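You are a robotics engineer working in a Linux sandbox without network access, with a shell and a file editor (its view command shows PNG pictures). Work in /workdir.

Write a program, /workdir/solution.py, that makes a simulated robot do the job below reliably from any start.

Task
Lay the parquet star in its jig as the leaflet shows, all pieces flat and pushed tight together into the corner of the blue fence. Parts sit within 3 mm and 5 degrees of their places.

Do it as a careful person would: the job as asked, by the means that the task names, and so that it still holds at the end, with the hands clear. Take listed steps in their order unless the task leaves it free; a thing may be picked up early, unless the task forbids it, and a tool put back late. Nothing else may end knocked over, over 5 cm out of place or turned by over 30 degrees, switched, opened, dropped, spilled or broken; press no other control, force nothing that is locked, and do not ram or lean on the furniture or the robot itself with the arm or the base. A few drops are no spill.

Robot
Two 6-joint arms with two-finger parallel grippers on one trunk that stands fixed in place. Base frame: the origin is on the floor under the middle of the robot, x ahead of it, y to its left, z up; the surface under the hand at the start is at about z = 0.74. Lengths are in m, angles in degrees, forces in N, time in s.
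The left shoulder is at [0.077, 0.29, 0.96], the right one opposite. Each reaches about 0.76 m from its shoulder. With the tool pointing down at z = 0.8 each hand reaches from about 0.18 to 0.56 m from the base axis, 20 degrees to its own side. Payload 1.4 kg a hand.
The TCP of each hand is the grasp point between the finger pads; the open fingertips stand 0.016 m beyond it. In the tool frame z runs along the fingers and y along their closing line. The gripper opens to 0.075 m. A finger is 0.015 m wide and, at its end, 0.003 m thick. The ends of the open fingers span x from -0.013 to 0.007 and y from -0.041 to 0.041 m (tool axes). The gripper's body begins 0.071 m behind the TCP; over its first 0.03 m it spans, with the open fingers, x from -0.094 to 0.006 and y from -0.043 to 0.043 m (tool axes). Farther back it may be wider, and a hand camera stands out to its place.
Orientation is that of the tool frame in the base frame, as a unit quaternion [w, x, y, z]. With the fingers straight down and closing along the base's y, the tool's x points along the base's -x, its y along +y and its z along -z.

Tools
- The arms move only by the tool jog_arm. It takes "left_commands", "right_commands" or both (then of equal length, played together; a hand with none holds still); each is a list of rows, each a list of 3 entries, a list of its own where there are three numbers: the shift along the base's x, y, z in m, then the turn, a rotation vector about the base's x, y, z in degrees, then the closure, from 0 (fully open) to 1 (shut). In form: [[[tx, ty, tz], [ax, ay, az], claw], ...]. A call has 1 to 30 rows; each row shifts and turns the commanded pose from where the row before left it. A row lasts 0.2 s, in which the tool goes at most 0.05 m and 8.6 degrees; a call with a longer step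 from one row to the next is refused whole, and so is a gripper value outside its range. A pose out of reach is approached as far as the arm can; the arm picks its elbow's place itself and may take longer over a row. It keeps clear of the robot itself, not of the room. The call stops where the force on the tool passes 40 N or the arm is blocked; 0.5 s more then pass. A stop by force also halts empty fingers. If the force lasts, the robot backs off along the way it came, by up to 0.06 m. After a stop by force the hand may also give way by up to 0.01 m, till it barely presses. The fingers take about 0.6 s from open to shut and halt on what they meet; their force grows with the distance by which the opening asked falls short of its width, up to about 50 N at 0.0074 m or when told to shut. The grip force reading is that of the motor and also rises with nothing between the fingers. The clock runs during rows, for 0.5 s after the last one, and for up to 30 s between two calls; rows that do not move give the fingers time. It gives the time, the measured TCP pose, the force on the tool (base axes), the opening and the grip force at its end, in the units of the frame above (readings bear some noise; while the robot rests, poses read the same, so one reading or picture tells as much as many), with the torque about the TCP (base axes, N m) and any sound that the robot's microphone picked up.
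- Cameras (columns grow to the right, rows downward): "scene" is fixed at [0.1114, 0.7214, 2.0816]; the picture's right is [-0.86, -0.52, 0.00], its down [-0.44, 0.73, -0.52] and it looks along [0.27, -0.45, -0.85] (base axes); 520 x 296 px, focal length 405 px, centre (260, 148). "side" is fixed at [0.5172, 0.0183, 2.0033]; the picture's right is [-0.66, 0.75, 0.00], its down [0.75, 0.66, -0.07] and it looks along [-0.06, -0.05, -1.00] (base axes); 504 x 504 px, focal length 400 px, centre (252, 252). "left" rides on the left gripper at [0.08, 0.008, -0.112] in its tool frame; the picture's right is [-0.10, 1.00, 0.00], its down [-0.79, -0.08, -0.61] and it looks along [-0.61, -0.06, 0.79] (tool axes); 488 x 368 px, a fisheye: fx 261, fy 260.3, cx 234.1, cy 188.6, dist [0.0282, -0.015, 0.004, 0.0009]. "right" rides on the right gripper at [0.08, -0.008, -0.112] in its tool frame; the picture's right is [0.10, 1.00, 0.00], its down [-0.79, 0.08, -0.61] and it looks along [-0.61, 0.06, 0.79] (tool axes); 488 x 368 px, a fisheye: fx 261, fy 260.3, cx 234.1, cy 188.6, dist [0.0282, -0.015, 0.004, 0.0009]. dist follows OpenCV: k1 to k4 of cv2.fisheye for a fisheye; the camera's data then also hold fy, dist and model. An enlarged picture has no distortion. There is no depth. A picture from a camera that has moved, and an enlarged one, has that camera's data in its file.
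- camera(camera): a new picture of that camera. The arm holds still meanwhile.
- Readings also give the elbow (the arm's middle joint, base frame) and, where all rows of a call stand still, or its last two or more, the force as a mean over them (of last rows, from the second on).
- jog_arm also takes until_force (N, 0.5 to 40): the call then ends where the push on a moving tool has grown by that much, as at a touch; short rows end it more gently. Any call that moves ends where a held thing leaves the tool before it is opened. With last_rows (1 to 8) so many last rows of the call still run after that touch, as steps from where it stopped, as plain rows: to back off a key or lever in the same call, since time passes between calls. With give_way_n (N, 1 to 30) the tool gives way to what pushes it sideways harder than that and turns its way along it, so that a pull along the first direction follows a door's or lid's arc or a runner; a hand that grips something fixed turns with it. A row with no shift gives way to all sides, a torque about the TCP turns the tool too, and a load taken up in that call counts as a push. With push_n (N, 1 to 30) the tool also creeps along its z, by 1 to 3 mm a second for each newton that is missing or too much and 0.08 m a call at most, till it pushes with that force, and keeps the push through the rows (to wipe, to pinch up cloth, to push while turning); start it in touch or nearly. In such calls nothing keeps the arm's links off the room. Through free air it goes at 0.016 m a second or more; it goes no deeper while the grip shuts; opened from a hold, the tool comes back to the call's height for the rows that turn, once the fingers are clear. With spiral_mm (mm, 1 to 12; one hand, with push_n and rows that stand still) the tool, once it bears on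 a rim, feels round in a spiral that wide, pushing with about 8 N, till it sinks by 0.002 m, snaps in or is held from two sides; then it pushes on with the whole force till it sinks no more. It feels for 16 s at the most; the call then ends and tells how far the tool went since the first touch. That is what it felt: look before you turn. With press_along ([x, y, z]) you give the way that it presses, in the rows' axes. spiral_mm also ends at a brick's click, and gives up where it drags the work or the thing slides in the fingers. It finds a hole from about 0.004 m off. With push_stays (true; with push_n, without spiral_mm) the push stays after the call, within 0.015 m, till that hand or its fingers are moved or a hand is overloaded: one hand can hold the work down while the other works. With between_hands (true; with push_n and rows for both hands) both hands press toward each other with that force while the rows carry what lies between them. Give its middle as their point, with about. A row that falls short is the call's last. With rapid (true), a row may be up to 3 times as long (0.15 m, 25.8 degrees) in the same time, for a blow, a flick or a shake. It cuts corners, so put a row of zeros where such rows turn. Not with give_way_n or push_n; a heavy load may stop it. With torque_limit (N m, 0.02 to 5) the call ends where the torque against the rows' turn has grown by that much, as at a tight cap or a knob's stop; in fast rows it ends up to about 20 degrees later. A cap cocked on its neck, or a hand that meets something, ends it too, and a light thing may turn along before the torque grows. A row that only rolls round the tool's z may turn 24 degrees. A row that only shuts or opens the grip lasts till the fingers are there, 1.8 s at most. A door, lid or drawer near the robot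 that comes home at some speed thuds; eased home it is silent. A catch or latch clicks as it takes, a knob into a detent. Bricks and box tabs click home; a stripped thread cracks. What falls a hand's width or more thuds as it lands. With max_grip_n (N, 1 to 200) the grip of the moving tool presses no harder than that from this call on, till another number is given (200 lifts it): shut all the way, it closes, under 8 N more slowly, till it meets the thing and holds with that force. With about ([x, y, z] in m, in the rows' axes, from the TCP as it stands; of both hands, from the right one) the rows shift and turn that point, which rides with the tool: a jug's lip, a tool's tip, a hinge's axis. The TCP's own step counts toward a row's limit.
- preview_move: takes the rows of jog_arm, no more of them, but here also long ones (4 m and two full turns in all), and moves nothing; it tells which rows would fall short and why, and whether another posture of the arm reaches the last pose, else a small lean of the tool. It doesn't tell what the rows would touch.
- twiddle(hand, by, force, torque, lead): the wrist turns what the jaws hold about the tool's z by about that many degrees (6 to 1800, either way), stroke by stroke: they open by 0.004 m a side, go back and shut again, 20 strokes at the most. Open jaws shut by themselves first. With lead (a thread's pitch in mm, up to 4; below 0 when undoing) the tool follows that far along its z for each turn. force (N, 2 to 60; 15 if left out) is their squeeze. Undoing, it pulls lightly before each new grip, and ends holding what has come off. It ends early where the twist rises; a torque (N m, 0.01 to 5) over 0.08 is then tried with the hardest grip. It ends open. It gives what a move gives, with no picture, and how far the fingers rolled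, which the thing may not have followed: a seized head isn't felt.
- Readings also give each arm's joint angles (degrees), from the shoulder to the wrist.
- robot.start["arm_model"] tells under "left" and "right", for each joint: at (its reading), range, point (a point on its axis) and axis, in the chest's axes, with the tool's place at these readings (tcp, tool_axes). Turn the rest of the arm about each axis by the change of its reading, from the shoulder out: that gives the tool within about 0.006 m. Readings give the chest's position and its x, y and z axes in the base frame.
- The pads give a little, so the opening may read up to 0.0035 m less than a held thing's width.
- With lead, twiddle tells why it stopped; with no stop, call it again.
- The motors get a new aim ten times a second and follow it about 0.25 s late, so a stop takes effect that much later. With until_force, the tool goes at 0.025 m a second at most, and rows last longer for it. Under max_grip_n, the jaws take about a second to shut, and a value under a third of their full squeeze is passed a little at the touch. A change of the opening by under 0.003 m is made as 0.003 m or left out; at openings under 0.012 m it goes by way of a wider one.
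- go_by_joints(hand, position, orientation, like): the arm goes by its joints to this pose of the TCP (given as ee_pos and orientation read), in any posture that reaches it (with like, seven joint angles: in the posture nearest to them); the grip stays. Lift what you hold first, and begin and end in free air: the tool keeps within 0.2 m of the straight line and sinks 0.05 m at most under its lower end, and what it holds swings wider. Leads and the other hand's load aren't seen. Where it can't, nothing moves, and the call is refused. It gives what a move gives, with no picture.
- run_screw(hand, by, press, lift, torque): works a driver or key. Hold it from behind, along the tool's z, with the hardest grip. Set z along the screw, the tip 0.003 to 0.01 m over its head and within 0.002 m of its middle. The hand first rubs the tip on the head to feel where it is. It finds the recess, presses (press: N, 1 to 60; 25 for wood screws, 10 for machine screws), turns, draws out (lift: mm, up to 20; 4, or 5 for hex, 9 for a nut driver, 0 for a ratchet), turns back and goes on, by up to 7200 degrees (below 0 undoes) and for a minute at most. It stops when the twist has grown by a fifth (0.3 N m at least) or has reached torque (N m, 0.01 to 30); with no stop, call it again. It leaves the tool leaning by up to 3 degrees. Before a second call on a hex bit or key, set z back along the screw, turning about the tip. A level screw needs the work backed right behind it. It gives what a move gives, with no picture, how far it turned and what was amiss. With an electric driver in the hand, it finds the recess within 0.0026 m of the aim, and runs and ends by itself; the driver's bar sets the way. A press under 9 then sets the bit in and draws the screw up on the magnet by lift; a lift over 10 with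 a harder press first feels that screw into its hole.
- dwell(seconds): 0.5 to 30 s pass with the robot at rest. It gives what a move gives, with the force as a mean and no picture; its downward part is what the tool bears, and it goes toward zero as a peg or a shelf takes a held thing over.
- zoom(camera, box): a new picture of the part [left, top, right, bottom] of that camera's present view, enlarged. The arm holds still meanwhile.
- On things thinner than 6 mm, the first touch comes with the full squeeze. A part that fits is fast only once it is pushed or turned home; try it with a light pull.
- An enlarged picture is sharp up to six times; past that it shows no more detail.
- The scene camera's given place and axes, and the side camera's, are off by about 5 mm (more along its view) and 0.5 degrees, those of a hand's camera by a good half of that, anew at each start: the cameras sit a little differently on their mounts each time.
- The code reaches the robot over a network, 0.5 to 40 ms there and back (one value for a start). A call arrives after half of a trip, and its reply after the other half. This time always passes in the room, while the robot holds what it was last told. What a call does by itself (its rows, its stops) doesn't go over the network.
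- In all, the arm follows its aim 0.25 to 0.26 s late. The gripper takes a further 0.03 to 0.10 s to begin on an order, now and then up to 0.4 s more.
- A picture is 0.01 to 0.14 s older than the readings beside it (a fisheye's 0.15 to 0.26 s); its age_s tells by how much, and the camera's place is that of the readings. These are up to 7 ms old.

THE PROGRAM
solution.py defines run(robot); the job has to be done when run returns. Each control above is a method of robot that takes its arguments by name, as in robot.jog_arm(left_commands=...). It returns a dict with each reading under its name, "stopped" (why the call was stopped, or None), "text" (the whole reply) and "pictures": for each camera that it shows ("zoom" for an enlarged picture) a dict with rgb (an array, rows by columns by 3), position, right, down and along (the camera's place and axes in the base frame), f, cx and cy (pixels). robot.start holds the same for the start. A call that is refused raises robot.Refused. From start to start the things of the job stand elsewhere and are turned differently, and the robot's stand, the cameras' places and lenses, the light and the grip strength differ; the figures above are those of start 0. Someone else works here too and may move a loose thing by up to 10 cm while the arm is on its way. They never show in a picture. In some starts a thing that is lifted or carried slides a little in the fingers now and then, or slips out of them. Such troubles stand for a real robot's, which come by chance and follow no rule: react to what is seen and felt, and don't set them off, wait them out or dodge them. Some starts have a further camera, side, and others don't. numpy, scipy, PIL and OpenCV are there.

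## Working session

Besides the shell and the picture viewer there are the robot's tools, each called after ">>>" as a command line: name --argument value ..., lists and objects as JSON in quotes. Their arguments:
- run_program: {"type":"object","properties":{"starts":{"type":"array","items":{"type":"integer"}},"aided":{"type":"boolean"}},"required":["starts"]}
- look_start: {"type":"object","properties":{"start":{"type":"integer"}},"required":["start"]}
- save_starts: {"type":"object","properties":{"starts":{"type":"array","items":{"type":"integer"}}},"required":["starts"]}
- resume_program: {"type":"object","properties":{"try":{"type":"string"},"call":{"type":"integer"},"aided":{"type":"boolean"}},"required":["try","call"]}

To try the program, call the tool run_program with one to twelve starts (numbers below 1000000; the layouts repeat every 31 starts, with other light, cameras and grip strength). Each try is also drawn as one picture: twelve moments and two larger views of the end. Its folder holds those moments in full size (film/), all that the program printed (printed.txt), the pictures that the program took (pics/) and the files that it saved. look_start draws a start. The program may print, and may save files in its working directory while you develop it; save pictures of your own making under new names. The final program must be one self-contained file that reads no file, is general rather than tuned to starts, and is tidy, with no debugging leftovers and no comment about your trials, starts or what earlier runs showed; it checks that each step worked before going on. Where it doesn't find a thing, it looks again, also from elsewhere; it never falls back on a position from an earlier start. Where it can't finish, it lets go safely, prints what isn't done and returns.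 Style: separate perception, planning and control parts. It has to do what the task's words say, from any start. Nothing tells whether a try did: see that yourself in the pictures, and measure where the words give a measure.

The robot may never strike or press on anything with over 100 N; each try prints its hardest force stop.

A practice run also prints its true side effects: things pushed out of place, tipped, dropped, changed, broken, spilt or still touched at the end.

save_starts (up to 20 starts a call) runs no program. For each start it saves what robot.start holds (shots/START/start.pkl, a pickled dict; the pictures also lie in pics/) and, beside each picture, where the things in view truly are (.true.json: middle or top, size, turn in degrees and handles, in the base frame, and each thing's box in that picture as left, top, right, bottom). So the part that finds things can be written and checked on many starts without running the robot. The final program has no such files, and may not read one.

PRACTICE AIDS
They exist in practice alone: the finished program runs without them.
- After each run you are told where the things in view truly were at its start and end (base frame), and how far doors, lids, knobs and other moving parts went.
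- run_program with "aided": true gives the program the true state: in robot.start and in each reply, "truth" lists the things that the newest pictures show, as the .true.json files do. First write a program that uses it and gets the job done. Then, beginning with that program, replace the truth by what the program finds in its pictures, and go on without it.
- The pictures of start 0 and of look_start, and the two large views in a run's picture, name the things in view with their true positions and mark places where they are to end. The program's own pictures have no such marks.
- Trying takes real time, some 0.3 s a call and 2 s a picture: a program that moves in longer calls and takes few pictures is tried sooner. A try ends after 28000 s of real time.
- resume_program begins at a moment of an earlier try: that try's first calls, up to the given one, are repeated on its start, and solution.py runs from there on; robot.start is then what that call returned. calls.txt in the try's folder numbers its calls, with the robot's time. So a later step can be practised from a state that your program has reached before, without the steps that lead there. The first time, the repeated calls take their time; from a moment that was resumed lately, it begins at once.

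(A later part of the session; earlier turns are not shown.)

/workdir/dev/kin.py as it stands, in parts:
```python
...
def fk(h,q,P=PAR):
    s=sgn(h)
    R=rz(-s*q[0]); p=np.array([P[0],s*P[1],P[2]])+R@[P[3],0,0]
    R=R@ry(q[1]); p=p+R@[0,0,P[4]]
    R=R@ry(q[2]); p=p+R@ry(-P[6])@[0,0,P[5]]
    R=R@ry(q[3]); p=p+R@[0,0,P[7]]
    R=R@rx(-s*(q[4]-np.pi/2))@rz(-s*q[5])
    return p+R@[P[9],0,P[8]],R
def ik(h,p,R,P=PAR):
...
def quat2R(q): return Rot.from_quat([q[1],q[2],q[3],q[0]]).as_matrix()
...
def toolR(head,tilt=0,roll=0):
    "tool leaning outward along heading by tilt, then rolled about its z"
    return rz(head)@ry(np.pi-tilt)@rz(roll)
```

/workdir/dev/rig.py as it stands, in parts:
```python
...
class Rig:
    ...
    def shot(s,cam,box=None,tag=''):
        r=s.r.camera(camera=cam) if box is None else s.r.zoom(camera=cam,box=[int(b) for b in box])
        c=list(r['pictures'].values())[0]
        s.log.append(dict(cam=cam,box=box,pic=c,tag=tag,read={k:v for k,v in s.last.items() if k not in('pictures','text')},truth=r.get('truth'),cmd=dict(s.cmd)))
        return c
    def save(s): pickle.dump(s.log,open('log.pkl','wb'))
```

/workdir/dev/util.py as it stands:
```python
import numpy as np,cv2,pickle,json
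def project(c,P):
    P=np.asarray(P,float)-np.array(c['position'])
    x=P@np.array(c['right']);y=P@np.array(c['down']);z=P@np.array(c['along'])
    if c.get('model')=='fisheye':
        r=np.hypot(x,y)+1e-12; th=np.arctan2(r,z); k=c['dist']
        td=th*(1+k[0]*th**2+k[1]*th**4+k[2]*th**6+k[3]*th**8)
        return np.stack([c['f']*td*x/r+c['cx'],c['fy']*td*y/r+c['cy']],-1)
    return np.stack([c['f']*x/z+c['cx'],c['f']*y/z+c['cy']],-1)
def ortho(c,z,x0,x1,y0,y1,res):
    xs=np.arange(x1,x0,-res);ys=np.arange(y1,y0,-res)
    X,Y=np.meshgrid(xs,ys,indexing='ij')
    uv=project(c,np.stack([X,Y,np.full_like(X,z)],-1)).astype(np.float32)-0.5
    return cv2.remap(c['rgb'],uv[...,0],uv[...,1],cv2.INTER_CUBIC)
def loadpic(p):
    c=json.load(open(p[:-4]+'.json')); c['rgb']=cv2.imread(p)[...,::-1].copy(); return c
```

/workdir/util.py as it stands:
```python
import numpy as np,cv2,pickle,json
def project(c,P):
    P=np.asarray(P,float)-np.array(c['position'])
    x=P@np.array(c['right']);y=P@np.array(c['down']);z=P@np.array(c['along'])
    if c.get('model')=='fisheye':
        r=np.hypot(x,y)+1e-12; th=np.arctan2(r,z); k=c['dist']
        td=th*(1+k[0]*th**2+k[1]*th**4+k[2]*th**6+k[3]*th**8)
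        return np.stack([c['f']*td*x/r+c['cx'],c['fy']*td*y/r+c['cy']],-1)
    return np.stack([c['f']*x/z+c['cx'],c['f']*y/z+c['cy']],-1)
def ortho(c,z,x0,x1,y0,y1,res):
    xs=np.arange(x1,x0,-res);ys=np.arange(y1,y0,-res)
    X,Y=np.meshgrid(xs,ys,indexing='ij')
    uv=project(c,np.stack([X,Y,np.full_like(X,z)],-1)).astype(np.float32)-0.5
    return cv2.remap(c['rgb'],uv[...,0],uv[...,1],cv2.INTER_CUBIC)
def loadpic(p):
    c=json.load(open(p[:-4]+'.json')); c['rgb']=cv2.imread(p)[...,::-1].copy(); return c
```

>>> run_program --starts '[6]'

```text
start 6: the program ran to its end; ended at 21 s after 11 calls; force stops 0; side effects: none; picture: runs/009_start6/film.png
truly, at the start (base frame, m): maple diamond middle [0.352, 0.208, 0.749], turned -121.0 degrees; walnut diamond middle [0.353, -0.318, 0.749], turned -93.0 degrees; maple diamond middle [0.521, 0.218, 0.749], turned 14.0 degrees; walnut diamond middle [0.339, -0.13, 0.749], turned -63.0 degrees; maple diamond middle [0.355, -0.458, 0.749], turned -89.0 degrees; walnut diamond middle [0.314, 0.458, 0.749], turned 95.0 degrees; maple diamond middle [0.43, -0.359, 0.749], turned -91.0 degrees; walnut diamond middle [0.422, 0.345, 0.749], turned -109.0 degrees; oak square middle [0.324, 0.105, 0.749], turned 175.0 degrees; cherry triangle middle [0.534, 0.382, 0.749], turned -25.0 degrees; ash border strip middle [0.612, 0.301, 0.749], turned -92.0 degrees; oak square middle [0.754, -0.29, 0.749], turned 157.0 degrees; cherry triangle middle [0.549, -0.386, 0.749], turned 90.0 degrees; ash border strip middle [0.625, -0.289, 0.749], turned -89.0 degrees; oak square middle [0.405, 0.491, 0.749], turned -49.0 degrees; cherry triangle middle [0.59, 0.528, 0.749], turned 86.0 degrees
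truly, at the end (base frame, m): maple diamond middle [0.352, 0.208, 0.749], turned -121.0 degrees; walnut diamond middle [0.353, -0.318, 0.749], turned -93.0 degrees; maple diamond middle [0.521, 0.218, 0.749], turned 14.0 degrees; walnut diamond middle [0.339, -0.13, 0.749], turned -63.0 degrees; maple diamond middle [0.355, -0.458, 0.749], turned -89.0 degrees; walnut diamond middle [0.314, 0.458, 0.749], turned 95.0 degrees; maple diamond middle [0.43, -0.359, 0.749], turned -91.0 degrees; walnut diamond middle [0.422, 0.345, 0.749], turned -109.0 degrees; oak square middle [0.324, 0.105, 0.749], turned 175.0 degrees; cherry triangle middle [0.534, 0.382, 0.749], turned -25.0 degrees; ash border strip middle [0.612, 0.301, 0.749], turned -92.0 degrees; oak square middle [0.754, -0.29, 0.749], turned 157.0 degrees; cherry triangle middle [0.549, -0.386, 0.749], turned 90.0 degrees; ash border strip middle [0.625, -0.289, 0.749], turned -89.0 degrees; oak square middle [0.405, 0.491, 0.749], turned -49.0 degrees; cherry triangle middle [0.59, 0.528, 0.749], turned 86.0 degrees
[ 0.18530756  0.04967749  1.86905602 -0.71507396  1.59003612 -2.011897  ]
left t 10.3 cmd [0.56 0.25 1.3 ] err mm [ 0.6  1.  -2.1] deg [-0.4  0.3  0.3] q [10.6, 2.9, 0.0, 107.4, -41.1, 91.5, -114.9] F [-3.9, 0.7, -0.7] w 0.0
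[ 0.1220491  -0.02886893  1.73199155 -0.49969669  1.53099339 -0.4183896 ]
left t 17.6 cmd [0.56 0.25 1.3 ] err mm [ 1.6  0.5 -0.7] deg [-0.   0.2  0.2] q [7.0, -1.4, 0.0, 99.0, -28.6, 88.0, -24.1] F [1.2, -0.6, -1.7] w 0.0749
[ 0.1220491  -0.02886893  1.73199155 -0.49969669  1.53099339 -0.4183896 ]
left t 20.5 cmd [0.56 0.25 1.3 ] err mm [ 1.5 -0.3 -0.4] deg [0.1 0.1 0.2] q [7.1, -1.4, 0.0, 99.0, -28.6, 88.0, -24.1] F [0.7, 0.2, -0.5] w 0.0
```

```bash
cd /workdir && cat > dev/t10.py <<'E'
import sys; sys.path.insert(0,'/workdir/dev')
from util import *
from kin import *
import glob
L=pickle.load(open(sorted(glob.glob('/workdir/runs/*/log.pkl'))[-1],'rb'))
ims=[]
for i,l in enumerate(L):
    p,R=np.array(l['read']['left_ee_pos']),quat2R(l['read']['left_orientation'])
    res=0.0002 if i%2==0 else 0.0005
    a=(np.arange(600)-300)*res; b=0.04-np.arange(600)*res
    Aa,B=np.meshgrid(a,b); ax=0 if i<2 else 1
    uv=project(l['pic'],p+Aa[...,None]*R[:,ax]+B[...,None]*R[:,2]).astype(np.float32)-.5
    im=cv2.remap(l['pic']['rgb'][...,::-1],uv[...,0],uv[...,1],cv2.INTER_CUBIC)
    im=(255*(im/255.)**.6).astype(np.uint8)
    st=50 if i%2==0 else 40
    for k in range(0,600,st):
        for j in range(0,600,st): cv2.circle(im,(k+(300%st),j),1,(0,0,255),-1)
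    ims.append(im)
cv2.imwrite('/tmp/a.png',np.vstack([np.hstack(ims[0::2]),np.hstack(ims[1::2])]))
E
python3 dev/t10.py
```

```text
(no output)
```

View /tmp/a.png

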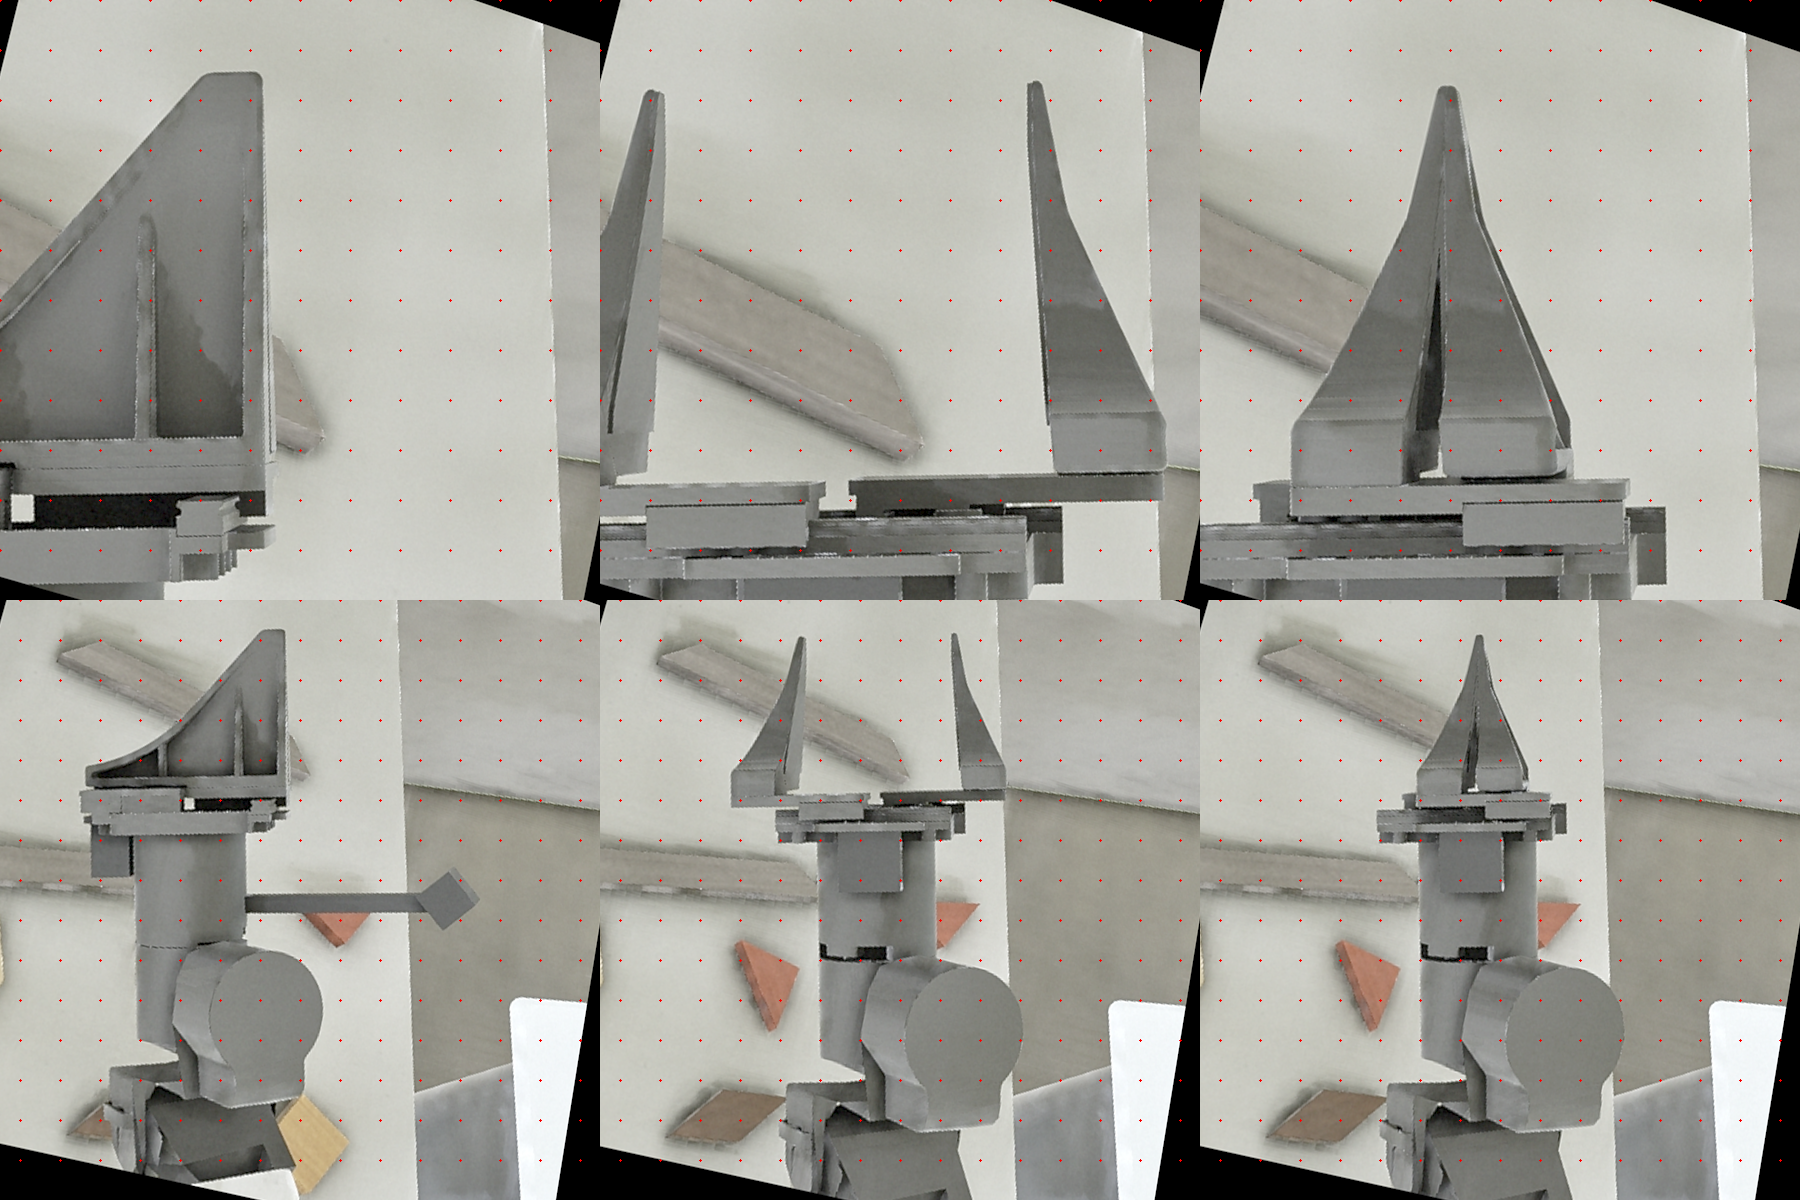

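```bash
cd /workdir && cat >> dev/rig.py <<'E'
def jmove(g,goals,claw=None,hold=2,speed=1.0):
    q0={h:ik(h,*g.cmd[h]) for h in goals}
    dq=max(np.degrees(np.abs((goals[h]-q0[h])*[1.3,1.3,1,.7,.7,.5]).max()) for h in goals)
    n=int(np.ceil(max(3,np.sqrt(dq)*1.4,dq/4)/speed)); t=np.arange(n+1)/n; s=t**3*(10-15*t+6*t*t); kw={}
    for h in goals:
        if claw is not None: g.claw[h]=claw
        P=[g.cmd[h]]+[fk(h,q0[h]+k*(goals[h]-q0[h])) for k in s[1:]]
        kw[h+'_commands']=[[list(b[0]-a[0]),list(Rot.from_matrix(b[1]@a[1].T).as_rotvec(degrees=True)),g.claw[h]] for a,b in zip(P,P[1:])]+[[[0,0,0],[0,0,0],g.claw[h]]]*hold
        g.cmd[h]=P[-1]
    for i in range(0,n+hold,30):
        g.last=g.r.jog_arm(**{k:v[i:i+30] for k,v in kw.items()})
        if g.last['stopped']: print('STOP',g.last['stopped'])
E
cat > solution.py <<'E'
import sys,time; sys.path.insert(0,'/workdir/dev')
from rig import *
D=np.radians
def run(robot):
    g=Rig(robot); t0=time.time(); H=(('left',1),('right',-1))
    def go(x,y,z,head,tilt,roll=0,tag='survey'):
        jmove(g,{h:ik(h,np.array([x,y*s,z]),toolR(D(head*s),D(tilt),D(roll*s))) for h,s in H})
        for h,s in H: g.shot(h,None,tag)
    go(.28,.36,.98,0,0)
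    g.shot('scene',None,'scene')
    go(.36,.24,.98,-55,8)
    go(.48,.24,.95,-90,5)
    for h,s in H: g.shot(h,[134,100,334,300],'finger')
    go(.36,.36,.96,0,0)
    go(.47,.36,.96,0,8)
    go(.59,.36,.96,0,24)
    go(.46,.20,.86,-40,20)
    go(.33,.17,.93,-10,0)
    jmove(g,{h:ik(h,np.array([.28,.36*s,.98]),toolR(0)) for h,s in H},claw=1,hold=3)
    for h,s in H: g.shot(h,[134,100,334,300],'shut')
    cam='side' if 'side' in robot.start['pictures'] else 'scene'
    uv=project(robot.start['pictures'][cam],[.8,0,.85]); g.shot(cam,[uv[0]-90,uv[1]-90,uv[0]+90,uv[1]+90],'leaflet')
    g.save(); print(cam,t0,time.time()-t0)
E
```

```text
(no output)
```

>>> run_program --starts '[0,2,4,5,9,40]'

```text
start 0: the program crashed; ended at 4 s after 5 calls; force stops 0; side effects: none; picture: runs/010_start0/film.png
truly, at the start (base frame, m): maple diamond middle [0.348, 0.192, 0.749], turned -89.0 degrees; walnut diamond middle [0.294, -0.284, 0.749], turned -91.0 degrees; maple diamond middle [0.3, -0.109, 0.749], turned -67.0 degrees; walnut diamond middle [0.452, -0.273, 0.749], turned -81.0 degrees; maple diamond middle [0.326, -0.421, 0.749], turned -84.0 degrees; walnut diamond middle [0.294, 0.362, 0.749], turned -44.0 degrees; maple diamond middle [0.39, -0.42, 0.749], turned -92.0 degrees; walnut diamond middle [0.405, 0.343, 0.749], turned -89.0 degrees; oak square middle [0.423, 0.159, 0.749], turned -91.0 degrees; cherry triangle middle [0.48, 0.324, 0.749], turned 0.0 degrees; ash border strip middle [0.551, 0.271, 0.749], turned -90.0 degrees; oak square middle [0.571, -0.252, 0.749], turned -137.0 degrees; cherry triangle middle [0.477, -0.382, 0.749], turned -25.0 degrees; ash border strip middle [0.562, -0.43, 0.749], turned 91.0 degrees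; oak square middle [0.467, 0.24, 0.749], turned -103.0 degrees; cherry triangle middle [0.509, 0.457, 0.749], turned -157.0 degrees
truly, at the end (base frame, m): maple diamond middle [0.348, 0.192, 0.749], turned -89.0 degrees; walnut diamond middle [0.294, -0.284, 0.749], turned -91.0 degrees; maple diamond middle [0.3, -0.109, 0.749], turned -67.0 degrees; walnut diamond middle [0.452, -0.273, 0.749], turned -81.0 degrees; maple diamond middle [0.326, -0.421, 0.749], turned -84.0 degrees; walnut diamond middle [0.294, 0.362, 0.749], turned -44.0 degrees; maple diamond middle [0.39, -0.42, 0.749], turned -92.0 degrees; walnut diamond middle [0.405, 0.343, 0.749], turned -89.0 degrees; oak square middle [0.423, 0.159, 0.749], turned -91.0 degrees; cherry triangle middle [0.48, 0.324, 0.749], turned 0.0 degrees; ash border strip middle [0.551, 0.271, 0.749], turned -90.0 degrees; oak square middle [0.571, -0.252, 0.749], turned -137.0 degrees; cherry triangle middle [0.477, -0.382, 0.749], turned -25.0 degrees; ash border strip middle [0.562, -0.43, 0.749], turned 91.0 degrees; oak square middle [0.467, 0.24, 0.749], turned -103.0 degrees; cherry triangle middle [0.509, 0.457, 0.749], turned -157.0 degrees
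Traceback (most recent call last):
  File "solution.py", line 11, in run
    go(.36,.24,.98,-55,8)
    ~~^^^^^^^^^^^^^^^^^^^
  File "solution.py", line 7, in go
    jmove(g,{h:ik(h,np.array([x,y*s,z]),toolR(D(head*s),D(tilt),D(roll*s))) for h,s in H})
    ~~~~~^^^^^^^^^^^^^^^^^^^^^^^^^^^^^^^^^^^^^^^^^^^^^^^^^^^^^^^^^^^^^^^^^^^^^^^^^^^^^^^^^
  File "/workdir/dev/rig.py", line 37, in jmove
    g.last=g.r.jog_arm(**{k:v[i:i+30] for k,v in kw.items()})
           ~~~~~~~~~~~^^^^^^^^^^^^^^^^^^^^^^^^^^^^^^^^^^^^^^^
Refused: row 4 steps farther than a row can; nothing moved

start 2: the program crashed; ended at 4 s after 5 calls; force stops 0; side effects: none; picture: runs/010_start2/film.png
truly, at the start (base frame, m): maple diamond middle [0.322, 0.235, 0.749], turned -94.0 degrees; walnut diamond middle [0.303, -0.312, 0.749], turned -85.0 degrees; maple diamond middle [0.302, -0.038, 0.749], turned 116.0 degrees; walnut diamond middle [0.394, -0.263, 0.749], turned -72.0 degrees; maple diamond middle [0.317, -0.453, 0.749], turned -97.0 degrees; walnut diamond middle [0.404, 0.508, 0.749], turned 60.0 degrees; maple diamond middle [0.407, -0.394, 0.749], turned -78.0 degrees; walnut diamond middle [0.38, 0.357, 0.749], turned -71.0 degrees; oak square middle [0.465, 0.187, 0.749], turned -109.0 degrees; cherry triangle middle [0.774, 0.312, 0.749], turned -56.0 degrees; ash border strip middle [0.552, 0.319, 0.749], turned -90.0 degrees; oak square middle [0.486, -0.218, 0.749], turned -96.0 degrees; cherry triangle middle [0.694, -0.406, 0.749], turned -39.0 degrees; ash border strip middle [0.572, -0.299, 0.749], turned -93.0 degrees; oak square middle [0.477, 0.312, 0.749], turned -35.0 degrees; cherry triangle middle [0.284, 0.389, 0.749], turned -174.0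 degrees
truly, at the end (base frame, m): maple diamond middle [0.322, 0.235, 0.749], turned -94.0 degrees; walnut diamond middle [0.303, -0.312, 0.749], turned -85.0 degrees; maple diamond middle [0.302, -0.038, 0.749], turned 116.0 degrees; walnut diamond middle [0.394, -0.263, 0.749], turned -72.0 degrees; maple diamond middle [0.317, -0.453, 0.749], turned -97.0 degrees; walnut diamond middle [0.404, 0.508, 0.749], turned 60.0 degrees; maple diamond middle [0.407, -0.394, 0.749], turned -78.0 degrees; walnut diamond middle [0.38, 0.357, 0.749], turned -71.0 degrees; oak square middle [0.465, 0.187, 0.749], turned -109.0 degrees; cherry triangle middle [0.774, 0.312, 0.749], turned -56.0 degrees; ash border strip middle [0.552, 0.319, 0.749], turned -90.0 degrees; oak square middle [0.486, -0.218, 0.749], turned -96.0 degrees; cherry triangle middle [0.694, -0.406, 0.749], turned -39.0 degrees; ash border strip middle [0.572, -0.299, 0.749], turned -93.0 degrees; oak square middle [0.477, 0.312, 0.749], turned -35.0 degrees; cherry triangle middle [0.284, 0.389, 0.749], turned -174.0 degrees
Traceback (most recent call last):
  File "solution.py", line 11, in run
    go(.36,.24,.98,-55,8)
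    ~~^^^^^^^^^^^^^^^^^^^
  File "solution.py", line 7, in go
    jmove(g,{h:ik(h,np.array([x,y*s,z]),toolR(D(head*s),D(tilt),D(roll*s))) for h,s in H})
    ~~~~~^^^^^^^^^^^^^^^^^^^^^^^^^^^^^^^^^^^^^^^^^^^^^^^^^^^^^^^^^^^^^^^^^^^^^^^^^^^^^^^^^
  File "/workdir/dev/rig.py", line 37, in jmove
    g.last=g.r.jog_arm(**{k:v[i:i+30] for k,v in kw.items()})
           ~~~~~~~~~~~^^^^^^^^^^^^^^^^^^^^^^^^^^^^^^^^^^^^^^^
Refused: row 4 steps farther than a row can; nothing moved

start 4: the program crashed; ended at 4 s after 5 calls; force stops 0; side effects: none; picture: runs/010_start4/film.png
truly, at the start (base frame, m): maple diamond middle [0.206, 0.086, 0.749], turned 78.0 degrees; walnut diamond middle [0.291, -0.19, 0.749], turned -96.0 degrees; maple diamond middle [0.286, 0.566, 0.749], turned 12.0 degrees; walnut diamond middle [0.409, -0.163, 0.749], turned 15.0 degrees; maple diamond middle [0.293, -0.362, 0.749], turned -75.0 degrees; walnut diamond middle [0.52, 0.535, 0.749], turned 14.0 degrees; maple diamond middle [0.401, -0.476, 0.749], turned 77.0 degrees; walnut diamond middle [0.248, 0.367, 0.749], turned -107.0 degrees; oak square middle [0.45, 0.251, 0.749], turned -18.0 degrees; cherry triangle middle [0.663, 0.319, 0.749], turned -30.0 degrees; ash border strip middle [0.515, 0.355, 0.749], turned -90.0 degrees; oak square middle [0.602, 0.127, 0.749], turned 76.0 degrees; cherry triangle middle [0.451, -0.267, 0.749], turned 99.0 degrees; ash border strip middle [0.522, -0.242, 0.749], turned -93.0 degrees; oak square middle [0.424, 0.382, 0.749], turned -31.0 degrees; cherry triangle middle [0.305, 0.259, 0.749], turned 163.0 degrees
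truly, at the end (base frame, m): maple diamond middle [0.206, 0.086, 0.749], turned 78.0 degrees; walnut diamond middle [0.291, -0.19, 0.749], turned -96.0 degrees; maple diamond middle [0.286, 0.566, 0.749], turned 12.0 degrees; walnut diamond middle [0.409, -0.163, 0.749], turned 15.0 degrees; maple diamond middle [0.293, -0.362, 0.749], turned -75.0 degrees; walnut diamond middle [0.52, 0.535, 0.749], turned 14.0 degrees; maple diamond middle [0.401, -0.476, 0.749], turned 77.0 degrees; walnut diamond middle [0.248, 0.367, 0.749], turned -107.0 degrees; oak square middle [0.45, 0.251, 0.749], turned -18.0 degrees; cherry triangle middle [0.663, 0.319, 0.749], turned -30.0 degrees; ash border strip middle [0.515, 0.355, 0.749], turned -90.0 degrees; oak square middle [0.602, 0.127, 0.749], turned 76.0 degrees; cherry triangle middle [0.451, -0.267, 0.749], turned 99.0 degrees; ash border strip middle [0.522, -0.242, 0.749], turned -93.0 degrees; oak square middle [0.424, 0.382, 0.749], turned -31.0 degrees; cherry triangle middle [0.305, 0.259, 0.749], turned 163.0 degrees
Traceback (most recent call last):
  File "solution.py", line 11, in run
    go(.36,.24,.98,-55,8)
    ~~^^^^^^^^^^^^^^^^^^^
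  File "solution.py", line 7, in go
    jmove(g,{h:ik(h,np.array([x,y*s,z]),toolR(D(head*s),D(tilt),D(roll*s))) for h,s in H})
    ~~~~~^^^^^^^^^^^^^^^^^^^^^^^^^^^^^^^^^^^^^^^^^^^^^^^^^^^^^^^^^^^^^^^^^^^^^^^^^^^^^^^^^
  File "/workdir/dev/rig.py", line 37, in jmove
    g.last=g.r.jog_arm(**{k:v[i:i+30] for k,v in kw.items()})
           ~~~~~~~~~~~^^^^^^^^^^^^^^^^^^^^^^^^^^^^^^^^^^^^^^^
Refused: row 4 steps farther than a row can; nothing moved

start 5: the program crashed; ended at 3 s after 5 calls; force stops 0; side effects: none; picture: runs/010_start5/film.png
truly, at the start (base frame, m): maple diamond middle [0.416, 0.21, 0.749], turned -92.0 degrees; walnut diamond middle [0.389, -0.393, 0.749], turned 56.0 degrees; maple diamond middle [0.496, 0.174, 0.749], turned -101.0 degrees; walnut diamond middle [0.462, -0.246, 0.749], turned 3.0 degrees; maple diamond middle [0.404, -0.536, 0.749], turned -96.0 degrees; walnut diamond middle [0.384, 0.406, 0.749], turned -61.0 degrees; maple diamond middle [0.485, -0.39, 0.749], turned -101.0 degrees; walnut diamond middle [0.503, 0.333, 0.749], turned -67.0 degrees; oak square middle [0.578, 0.214, 0.749], turned 78.0 degrees; cherry triangle middle [0.467, 0.482, 0.749], turned -86.0 degrees; ash border strip middle [0.658, 0.245, 0.749], turned -89.0 degrees; oak square middle [0.587, -0.264, 0.749], turned -83.0 degrees; cherry triangle middle [0.486, -0.537, 0.749], turned -99.0 degrees; ash border strip middle [0.665, -0.355, 0.749], turned -90.0 degrees; oak square middle [0.397, 0.071, 0.749], turned -93.0 degrees; cherry triangle middle [0.646, 0.451, 0.749], turned 45.0 degrees
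truly, at the end (base frame, m): maple diamond middle [0.416, 0.21, 0.749], turned -92.0 degrees; walnut diamond middle [0.389, -0.393, 0.749], turned 56.0 degrees; maple diamond middle [0.496, 0.174, 0.749], turned -101.0 degrees; walnut diamond middle [0.462, -0.246, 0.749], turned 3.0 degrees; maple diamond middle [0.404, -0.536, 0.749], turned -96.0 degrees; walnut diamond middle [0.384, 0.406, 0.749], turned -61.0 degrees; maple diamond middle [0.485, -0.39, 0.749], turned -101.0 degrees; walnut diamond middle [0.503, 0.333, 0.749], turned -67.0 degrees; oak square middle [0.578, 0.214, 0.749], turned 78.0 degrees; cherry triangle middle [0.467, 0.482, 0.749], turned -86.0 degrees; ash border strip middle [0.658, 0.245, 0.749], turned -89.0 degrees; oak square middle [0.587, -0.264, 0.749], turned -83.0 degrees; cherry triangle middle [0.486, -0.537, 0.749], turned -99.0 degrees; ash border strip middle [0.665, -0.355, 0.749], turned -90.0 degrees; oak square middle [0.397, 0.071, 0.749], turned -93.0 degrees; cherry triangle middle [0.646, 0.451, 0.749], turned 45.0 degrees
Traceback (most recent call last):
  File "solution.py", line 11, in run
    go(.36,.24,.98,-55,8)
    ~~^^^^^^^^^^^^^^^^^^^
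  File "solution.py", line 7, in go
    jmove(g,{h:ik(h,np.array([x,y*s,z]),toolR(D(head*s),D(tilt),D(roll*s))) for h,s in H})
    ~~~~~^^^^^^^^^^^^^^^^^^^^^^^^^^^^^^^^^^^^^^^^^^^^^^^^^^^^^^^^^^^^^^^^^^^^^^^^^^^^^^^^^
  File "/workdir/dev/rig.py", line 37, in jmove
    g.last=g.r.jog_arm(**{k:v[i:i+30] for k,v in kw.items()})
           ~~~~~~~~~~~^^^^^^^^^^^^^^^^^^^^^^^^^^^^^^^^^^^^^^^
Refused: row 4 steps farther than a row can; nothing moved

start 9: the program crashed; ended at 2 s after 5 calls; force stops 0; side effects: none; picture: runs/010_start9/film.png
truly, at the start (base frame, m): maple diamond middle [0.217, 0.041, 0.749], turned 65.0 degrees; walnut diamond middle [0.23, -0.316, 0.749], turned -93.0 degrees; maple diamond middle [0.429, 0.18, 0.749], turned -120.0 degrees; walnut diamond middle [0.398, -0.38, 0.749], turned -180.0 degrees; maple diamond middle [0.349, -0.474, 0.749], turned 33.0 degrees; walnut diamond middle [0.269, 0.375, 0.749], turned -2.0 degrees; maple diamond middle [0.439, -0.474, 0.749], turned 90.0 degrees; walnut diamond middle [0.348, 0.272, 0.749], turned -90.0 degrees; oak square middle [0.241, -0.062, 0.749], turned 175.0 degrees; cherry triangle middle [0.45, 0.281, 0.749], turned -164.0 degrees; ash border strip middle [0.527, 0.217, 0.749], turned -91.0 degrees; oak square middle [0.344, -0.302, 0.749], turned -100.0 degrees; cherry triangle middle [0.316, -0.61, 0.749], turned 128.0 degrees; ash border strip middle [0.507, -0.418, 0.749], turned -95.0 degrees; oak square middle [0.257, 0.21, 0.749], turned 59.0 degrees; cherry triangle middle [0.44, 0.378, 0.749], turned -47.0 degrees
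truly, at the end (base frame, m): maple diamond middle [0.217, 0.041, 0.749], turned 65.0 degrees; walnut diamond middle [0.23, -0.316, 0.749], turned -93.0 degrees; maple diamond middle [0.429, 0.18, 0.749], turned -120.0 degrees; walnut diamond middle [0.398, -0.38, 0.749], turned -180.0 degrees; maple diamond middle [0.349, -0.474, 0.749], turned 33.0 degrees; walnut diamond middle [0.269, 0.375, 0.749], turned -2.0 degrees; maple diamond middle [0.439, -0.474, 0.749], turned 90.0 degrees; walnut diamond middle [0.348, 0.272, 0.749], turned -90.0 degrees; oak square middle [0.241, -0.062, 0.749], turned 175.0 degrees; cherry triangle middle [0.45, 0.281, 0.749], turned -164.0 degrees; ash border strip middle [0.527, 0.217, 0.749], turned -91.0 degrees; oak square middle [0.344, -0.302, 0.749], turned -100.0 degrees; cherry triangle middle [0.316, -0.61, 0.749], turned 128.0 degrees; ash border strip middle [0.507, -0.418, 0.749], turned -95.0 degrees; oak square middle [0.257, 0.21, 0.749], turned 59.0 degrees; cherry triangle middle [0.44, 0.378, 0.749], turned -47.0 degrees
Traceback (most recent call last):
  File "solution.py", line 11, in run
    go(.36,.24,.98,-55,8)
    ~~^^^^^^^^^^^^^^^^^^^
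  File "solution.py", line 7, in go
    jmove(g,{h:ik(h,np.array([x,y*s,z]),toolR(D(head*s),D(tilt),D(roll*s))) for h,s in H})
    ~~~~~^^^^^^^^^^^^^^^^^^^^^^^^^^^^^^^^^^^^^^^^^^^^^^^^^^^^^^^^^^^^^^^^^^^^^^^^^^^^^^^^^
  File "/workdir/dev/rig.py", line 37, in jmove
    g.last=g.r.jog_arm(**{k:v[i:i+30] for k,v in kw.items()})
           ~~~~~~~~~~~^^^^^^^^^^^^^^^^^^^^^^^^^^^^^^^^^^^^^^^
Refused: row 4 steps farther than a row can; nothing moved

start 40: the program crashed; ended at 5 s after 5 calls; force stops 0; side effects: none; picture: runs/010_start40/film.png
truly, at the start (base frame, m): maple diamond middle [0.217, 0.041, 0.749], turned 65.0 degrees; walnut diamond middle [0.23, -0.316, 0.749], turned -93.0 degrees; maple diamond middle [0.429, 0.18, 0.749], turned -120.0 degrees; walnut diamond middle [0.398, -0.38, 0.749], turned -180.0 degrees; maple diamond middle [0.349, -0.474, 0.749], turned 33.0 degrees; walnut diamond middle [0.269, 0.375, 0.749], turned -2.0 degrees; maple diamond middle [0.439, -0.474, 0.749], turned 90.0 degrees; walnut diamond middle [0.348, 0.272, 0.749], turned -90.0 degrees; oak square middle [0.241, -0.062, 0.749], turned 175.0 degrees; cherry triangle middle [0.45, 0.281, 0.749], turned -164.0 degrees; ash border strip middle [0.527, 0.217, 0.749], turned -91.0 degrees; oak square middle [0.344, -0.302, 0.749], turned -100.0 degrees; cherry triangle middle [0.316, -0.61, 0.749], turned 128.0 degrees; ash border strip middle [0.507, -0.418, 0.749], turned -95.0 degrees; oak square middle [0.257, 0.21, 0.749], turned 59.0 degrees; cherry triangle middle [0.44, 0.378, 0.749], turned -47.0 degrees
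truly, at the end (base frame, m): maple diamond middle [0.217, 0.041, 0.749], turned 65.0 degrees; walnut diamond middle [0.23, -0.316, 0.749], turned -93.0 degrees; maple diamond middle [0.429, 0.18, 0.749], turned -120.0 degrees; walnut diamond middle [0.398, -0.38, 0.749], turned -180.0 degrees; maple diamond middle [0.349, -0.474, 0.749], turned 33.0 degrees; walnut diamond middle [0.269, 0.375, 0.749], turned -2.0 degrees; maple diamond middle [0.439, -0.474, 0.749], turned 90.0 degrees; walnut diamond middle [0.348, 0.272, 0.749], turned -90.0 degrees; oak square middle [0.241, -0.062, 0.749], turned 175.0 degrees; cherry triangle middle [0.45, 0.281, 0.749], turned -164.0 degrees; ash border strip middle [0.527, 0.217, 0.749], turned -91.0 degrees; oak square middle [0.344, -0.302, 0.749], turned -100.0 degrees; cherry triangle middle [0.316, -0.61, 0.749], turned 128.0 degrees; ash border strip middle [0.507, -0.418, 0.749], turned -95.0 degrees; oak square middle [0.257, 0.21, 0.749], turned 59.0 degrees; cherry triangle middle [0.44, 0.378, 0.749], turned -47.0 degrees
Traceback (most recent call last):
  File "solution.py", line 11, in run
    go(.36,.24,.98,-55,8)
    ~~^^^^^^^^^^^^^^^^^^^
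  File "solution.py", line 7, in go
    jmove(g,{h:ik(h,np.array([x,y*s,z]),toolR(D(head*s),D(tilt),D(roll*s))) for h,s in H})
    ~~~~~^^^^^^^^^^^^^^^^^^^^^^^^^^^^^^^^^^^^^^^^^^^^^^^^^^^^^^^^^^^^^^^^^^^^^^^^^^^^^^^^^
  File "/workdir/dev/rig.py", line 37, in jmove
    g.last=g.r.jog_arm(**{k:v[i:i+30] for k,v in kw.items()})
           ~~~~~~~~~~~^^^^^^^^^^^^^^^^^^^^^^^^^^^^^^^^^^^^^^^
Refused: row 4 steps farther than a row can; nothing moved
```

```bash
cd /workdir; tail -n 2 runs/01*/printed.txt
```

```text
==> runs/010_start0/printed.txt <==
Refused: row 4 steps farther than a row can; nothing moved

==> runs/010_start2/printed.txt <==
Refused: row 4 steps farther than a row can; nothing moved

==> runs/010_start4/printed.txt <==
Refused: row 4 steps farther than a row can; nothing moved

==> runs/010_start40/printed.txt <==
Refused: row 4 steps farther than a row can; nothing moved

==> runs/010_start5/printed.txt <==
Refused: row 4 steps farther than a row can; nothing moved

==> runs/010_start9/printed.txt <==
Refused: row 4 steps farther than a row can; nothing moved
```

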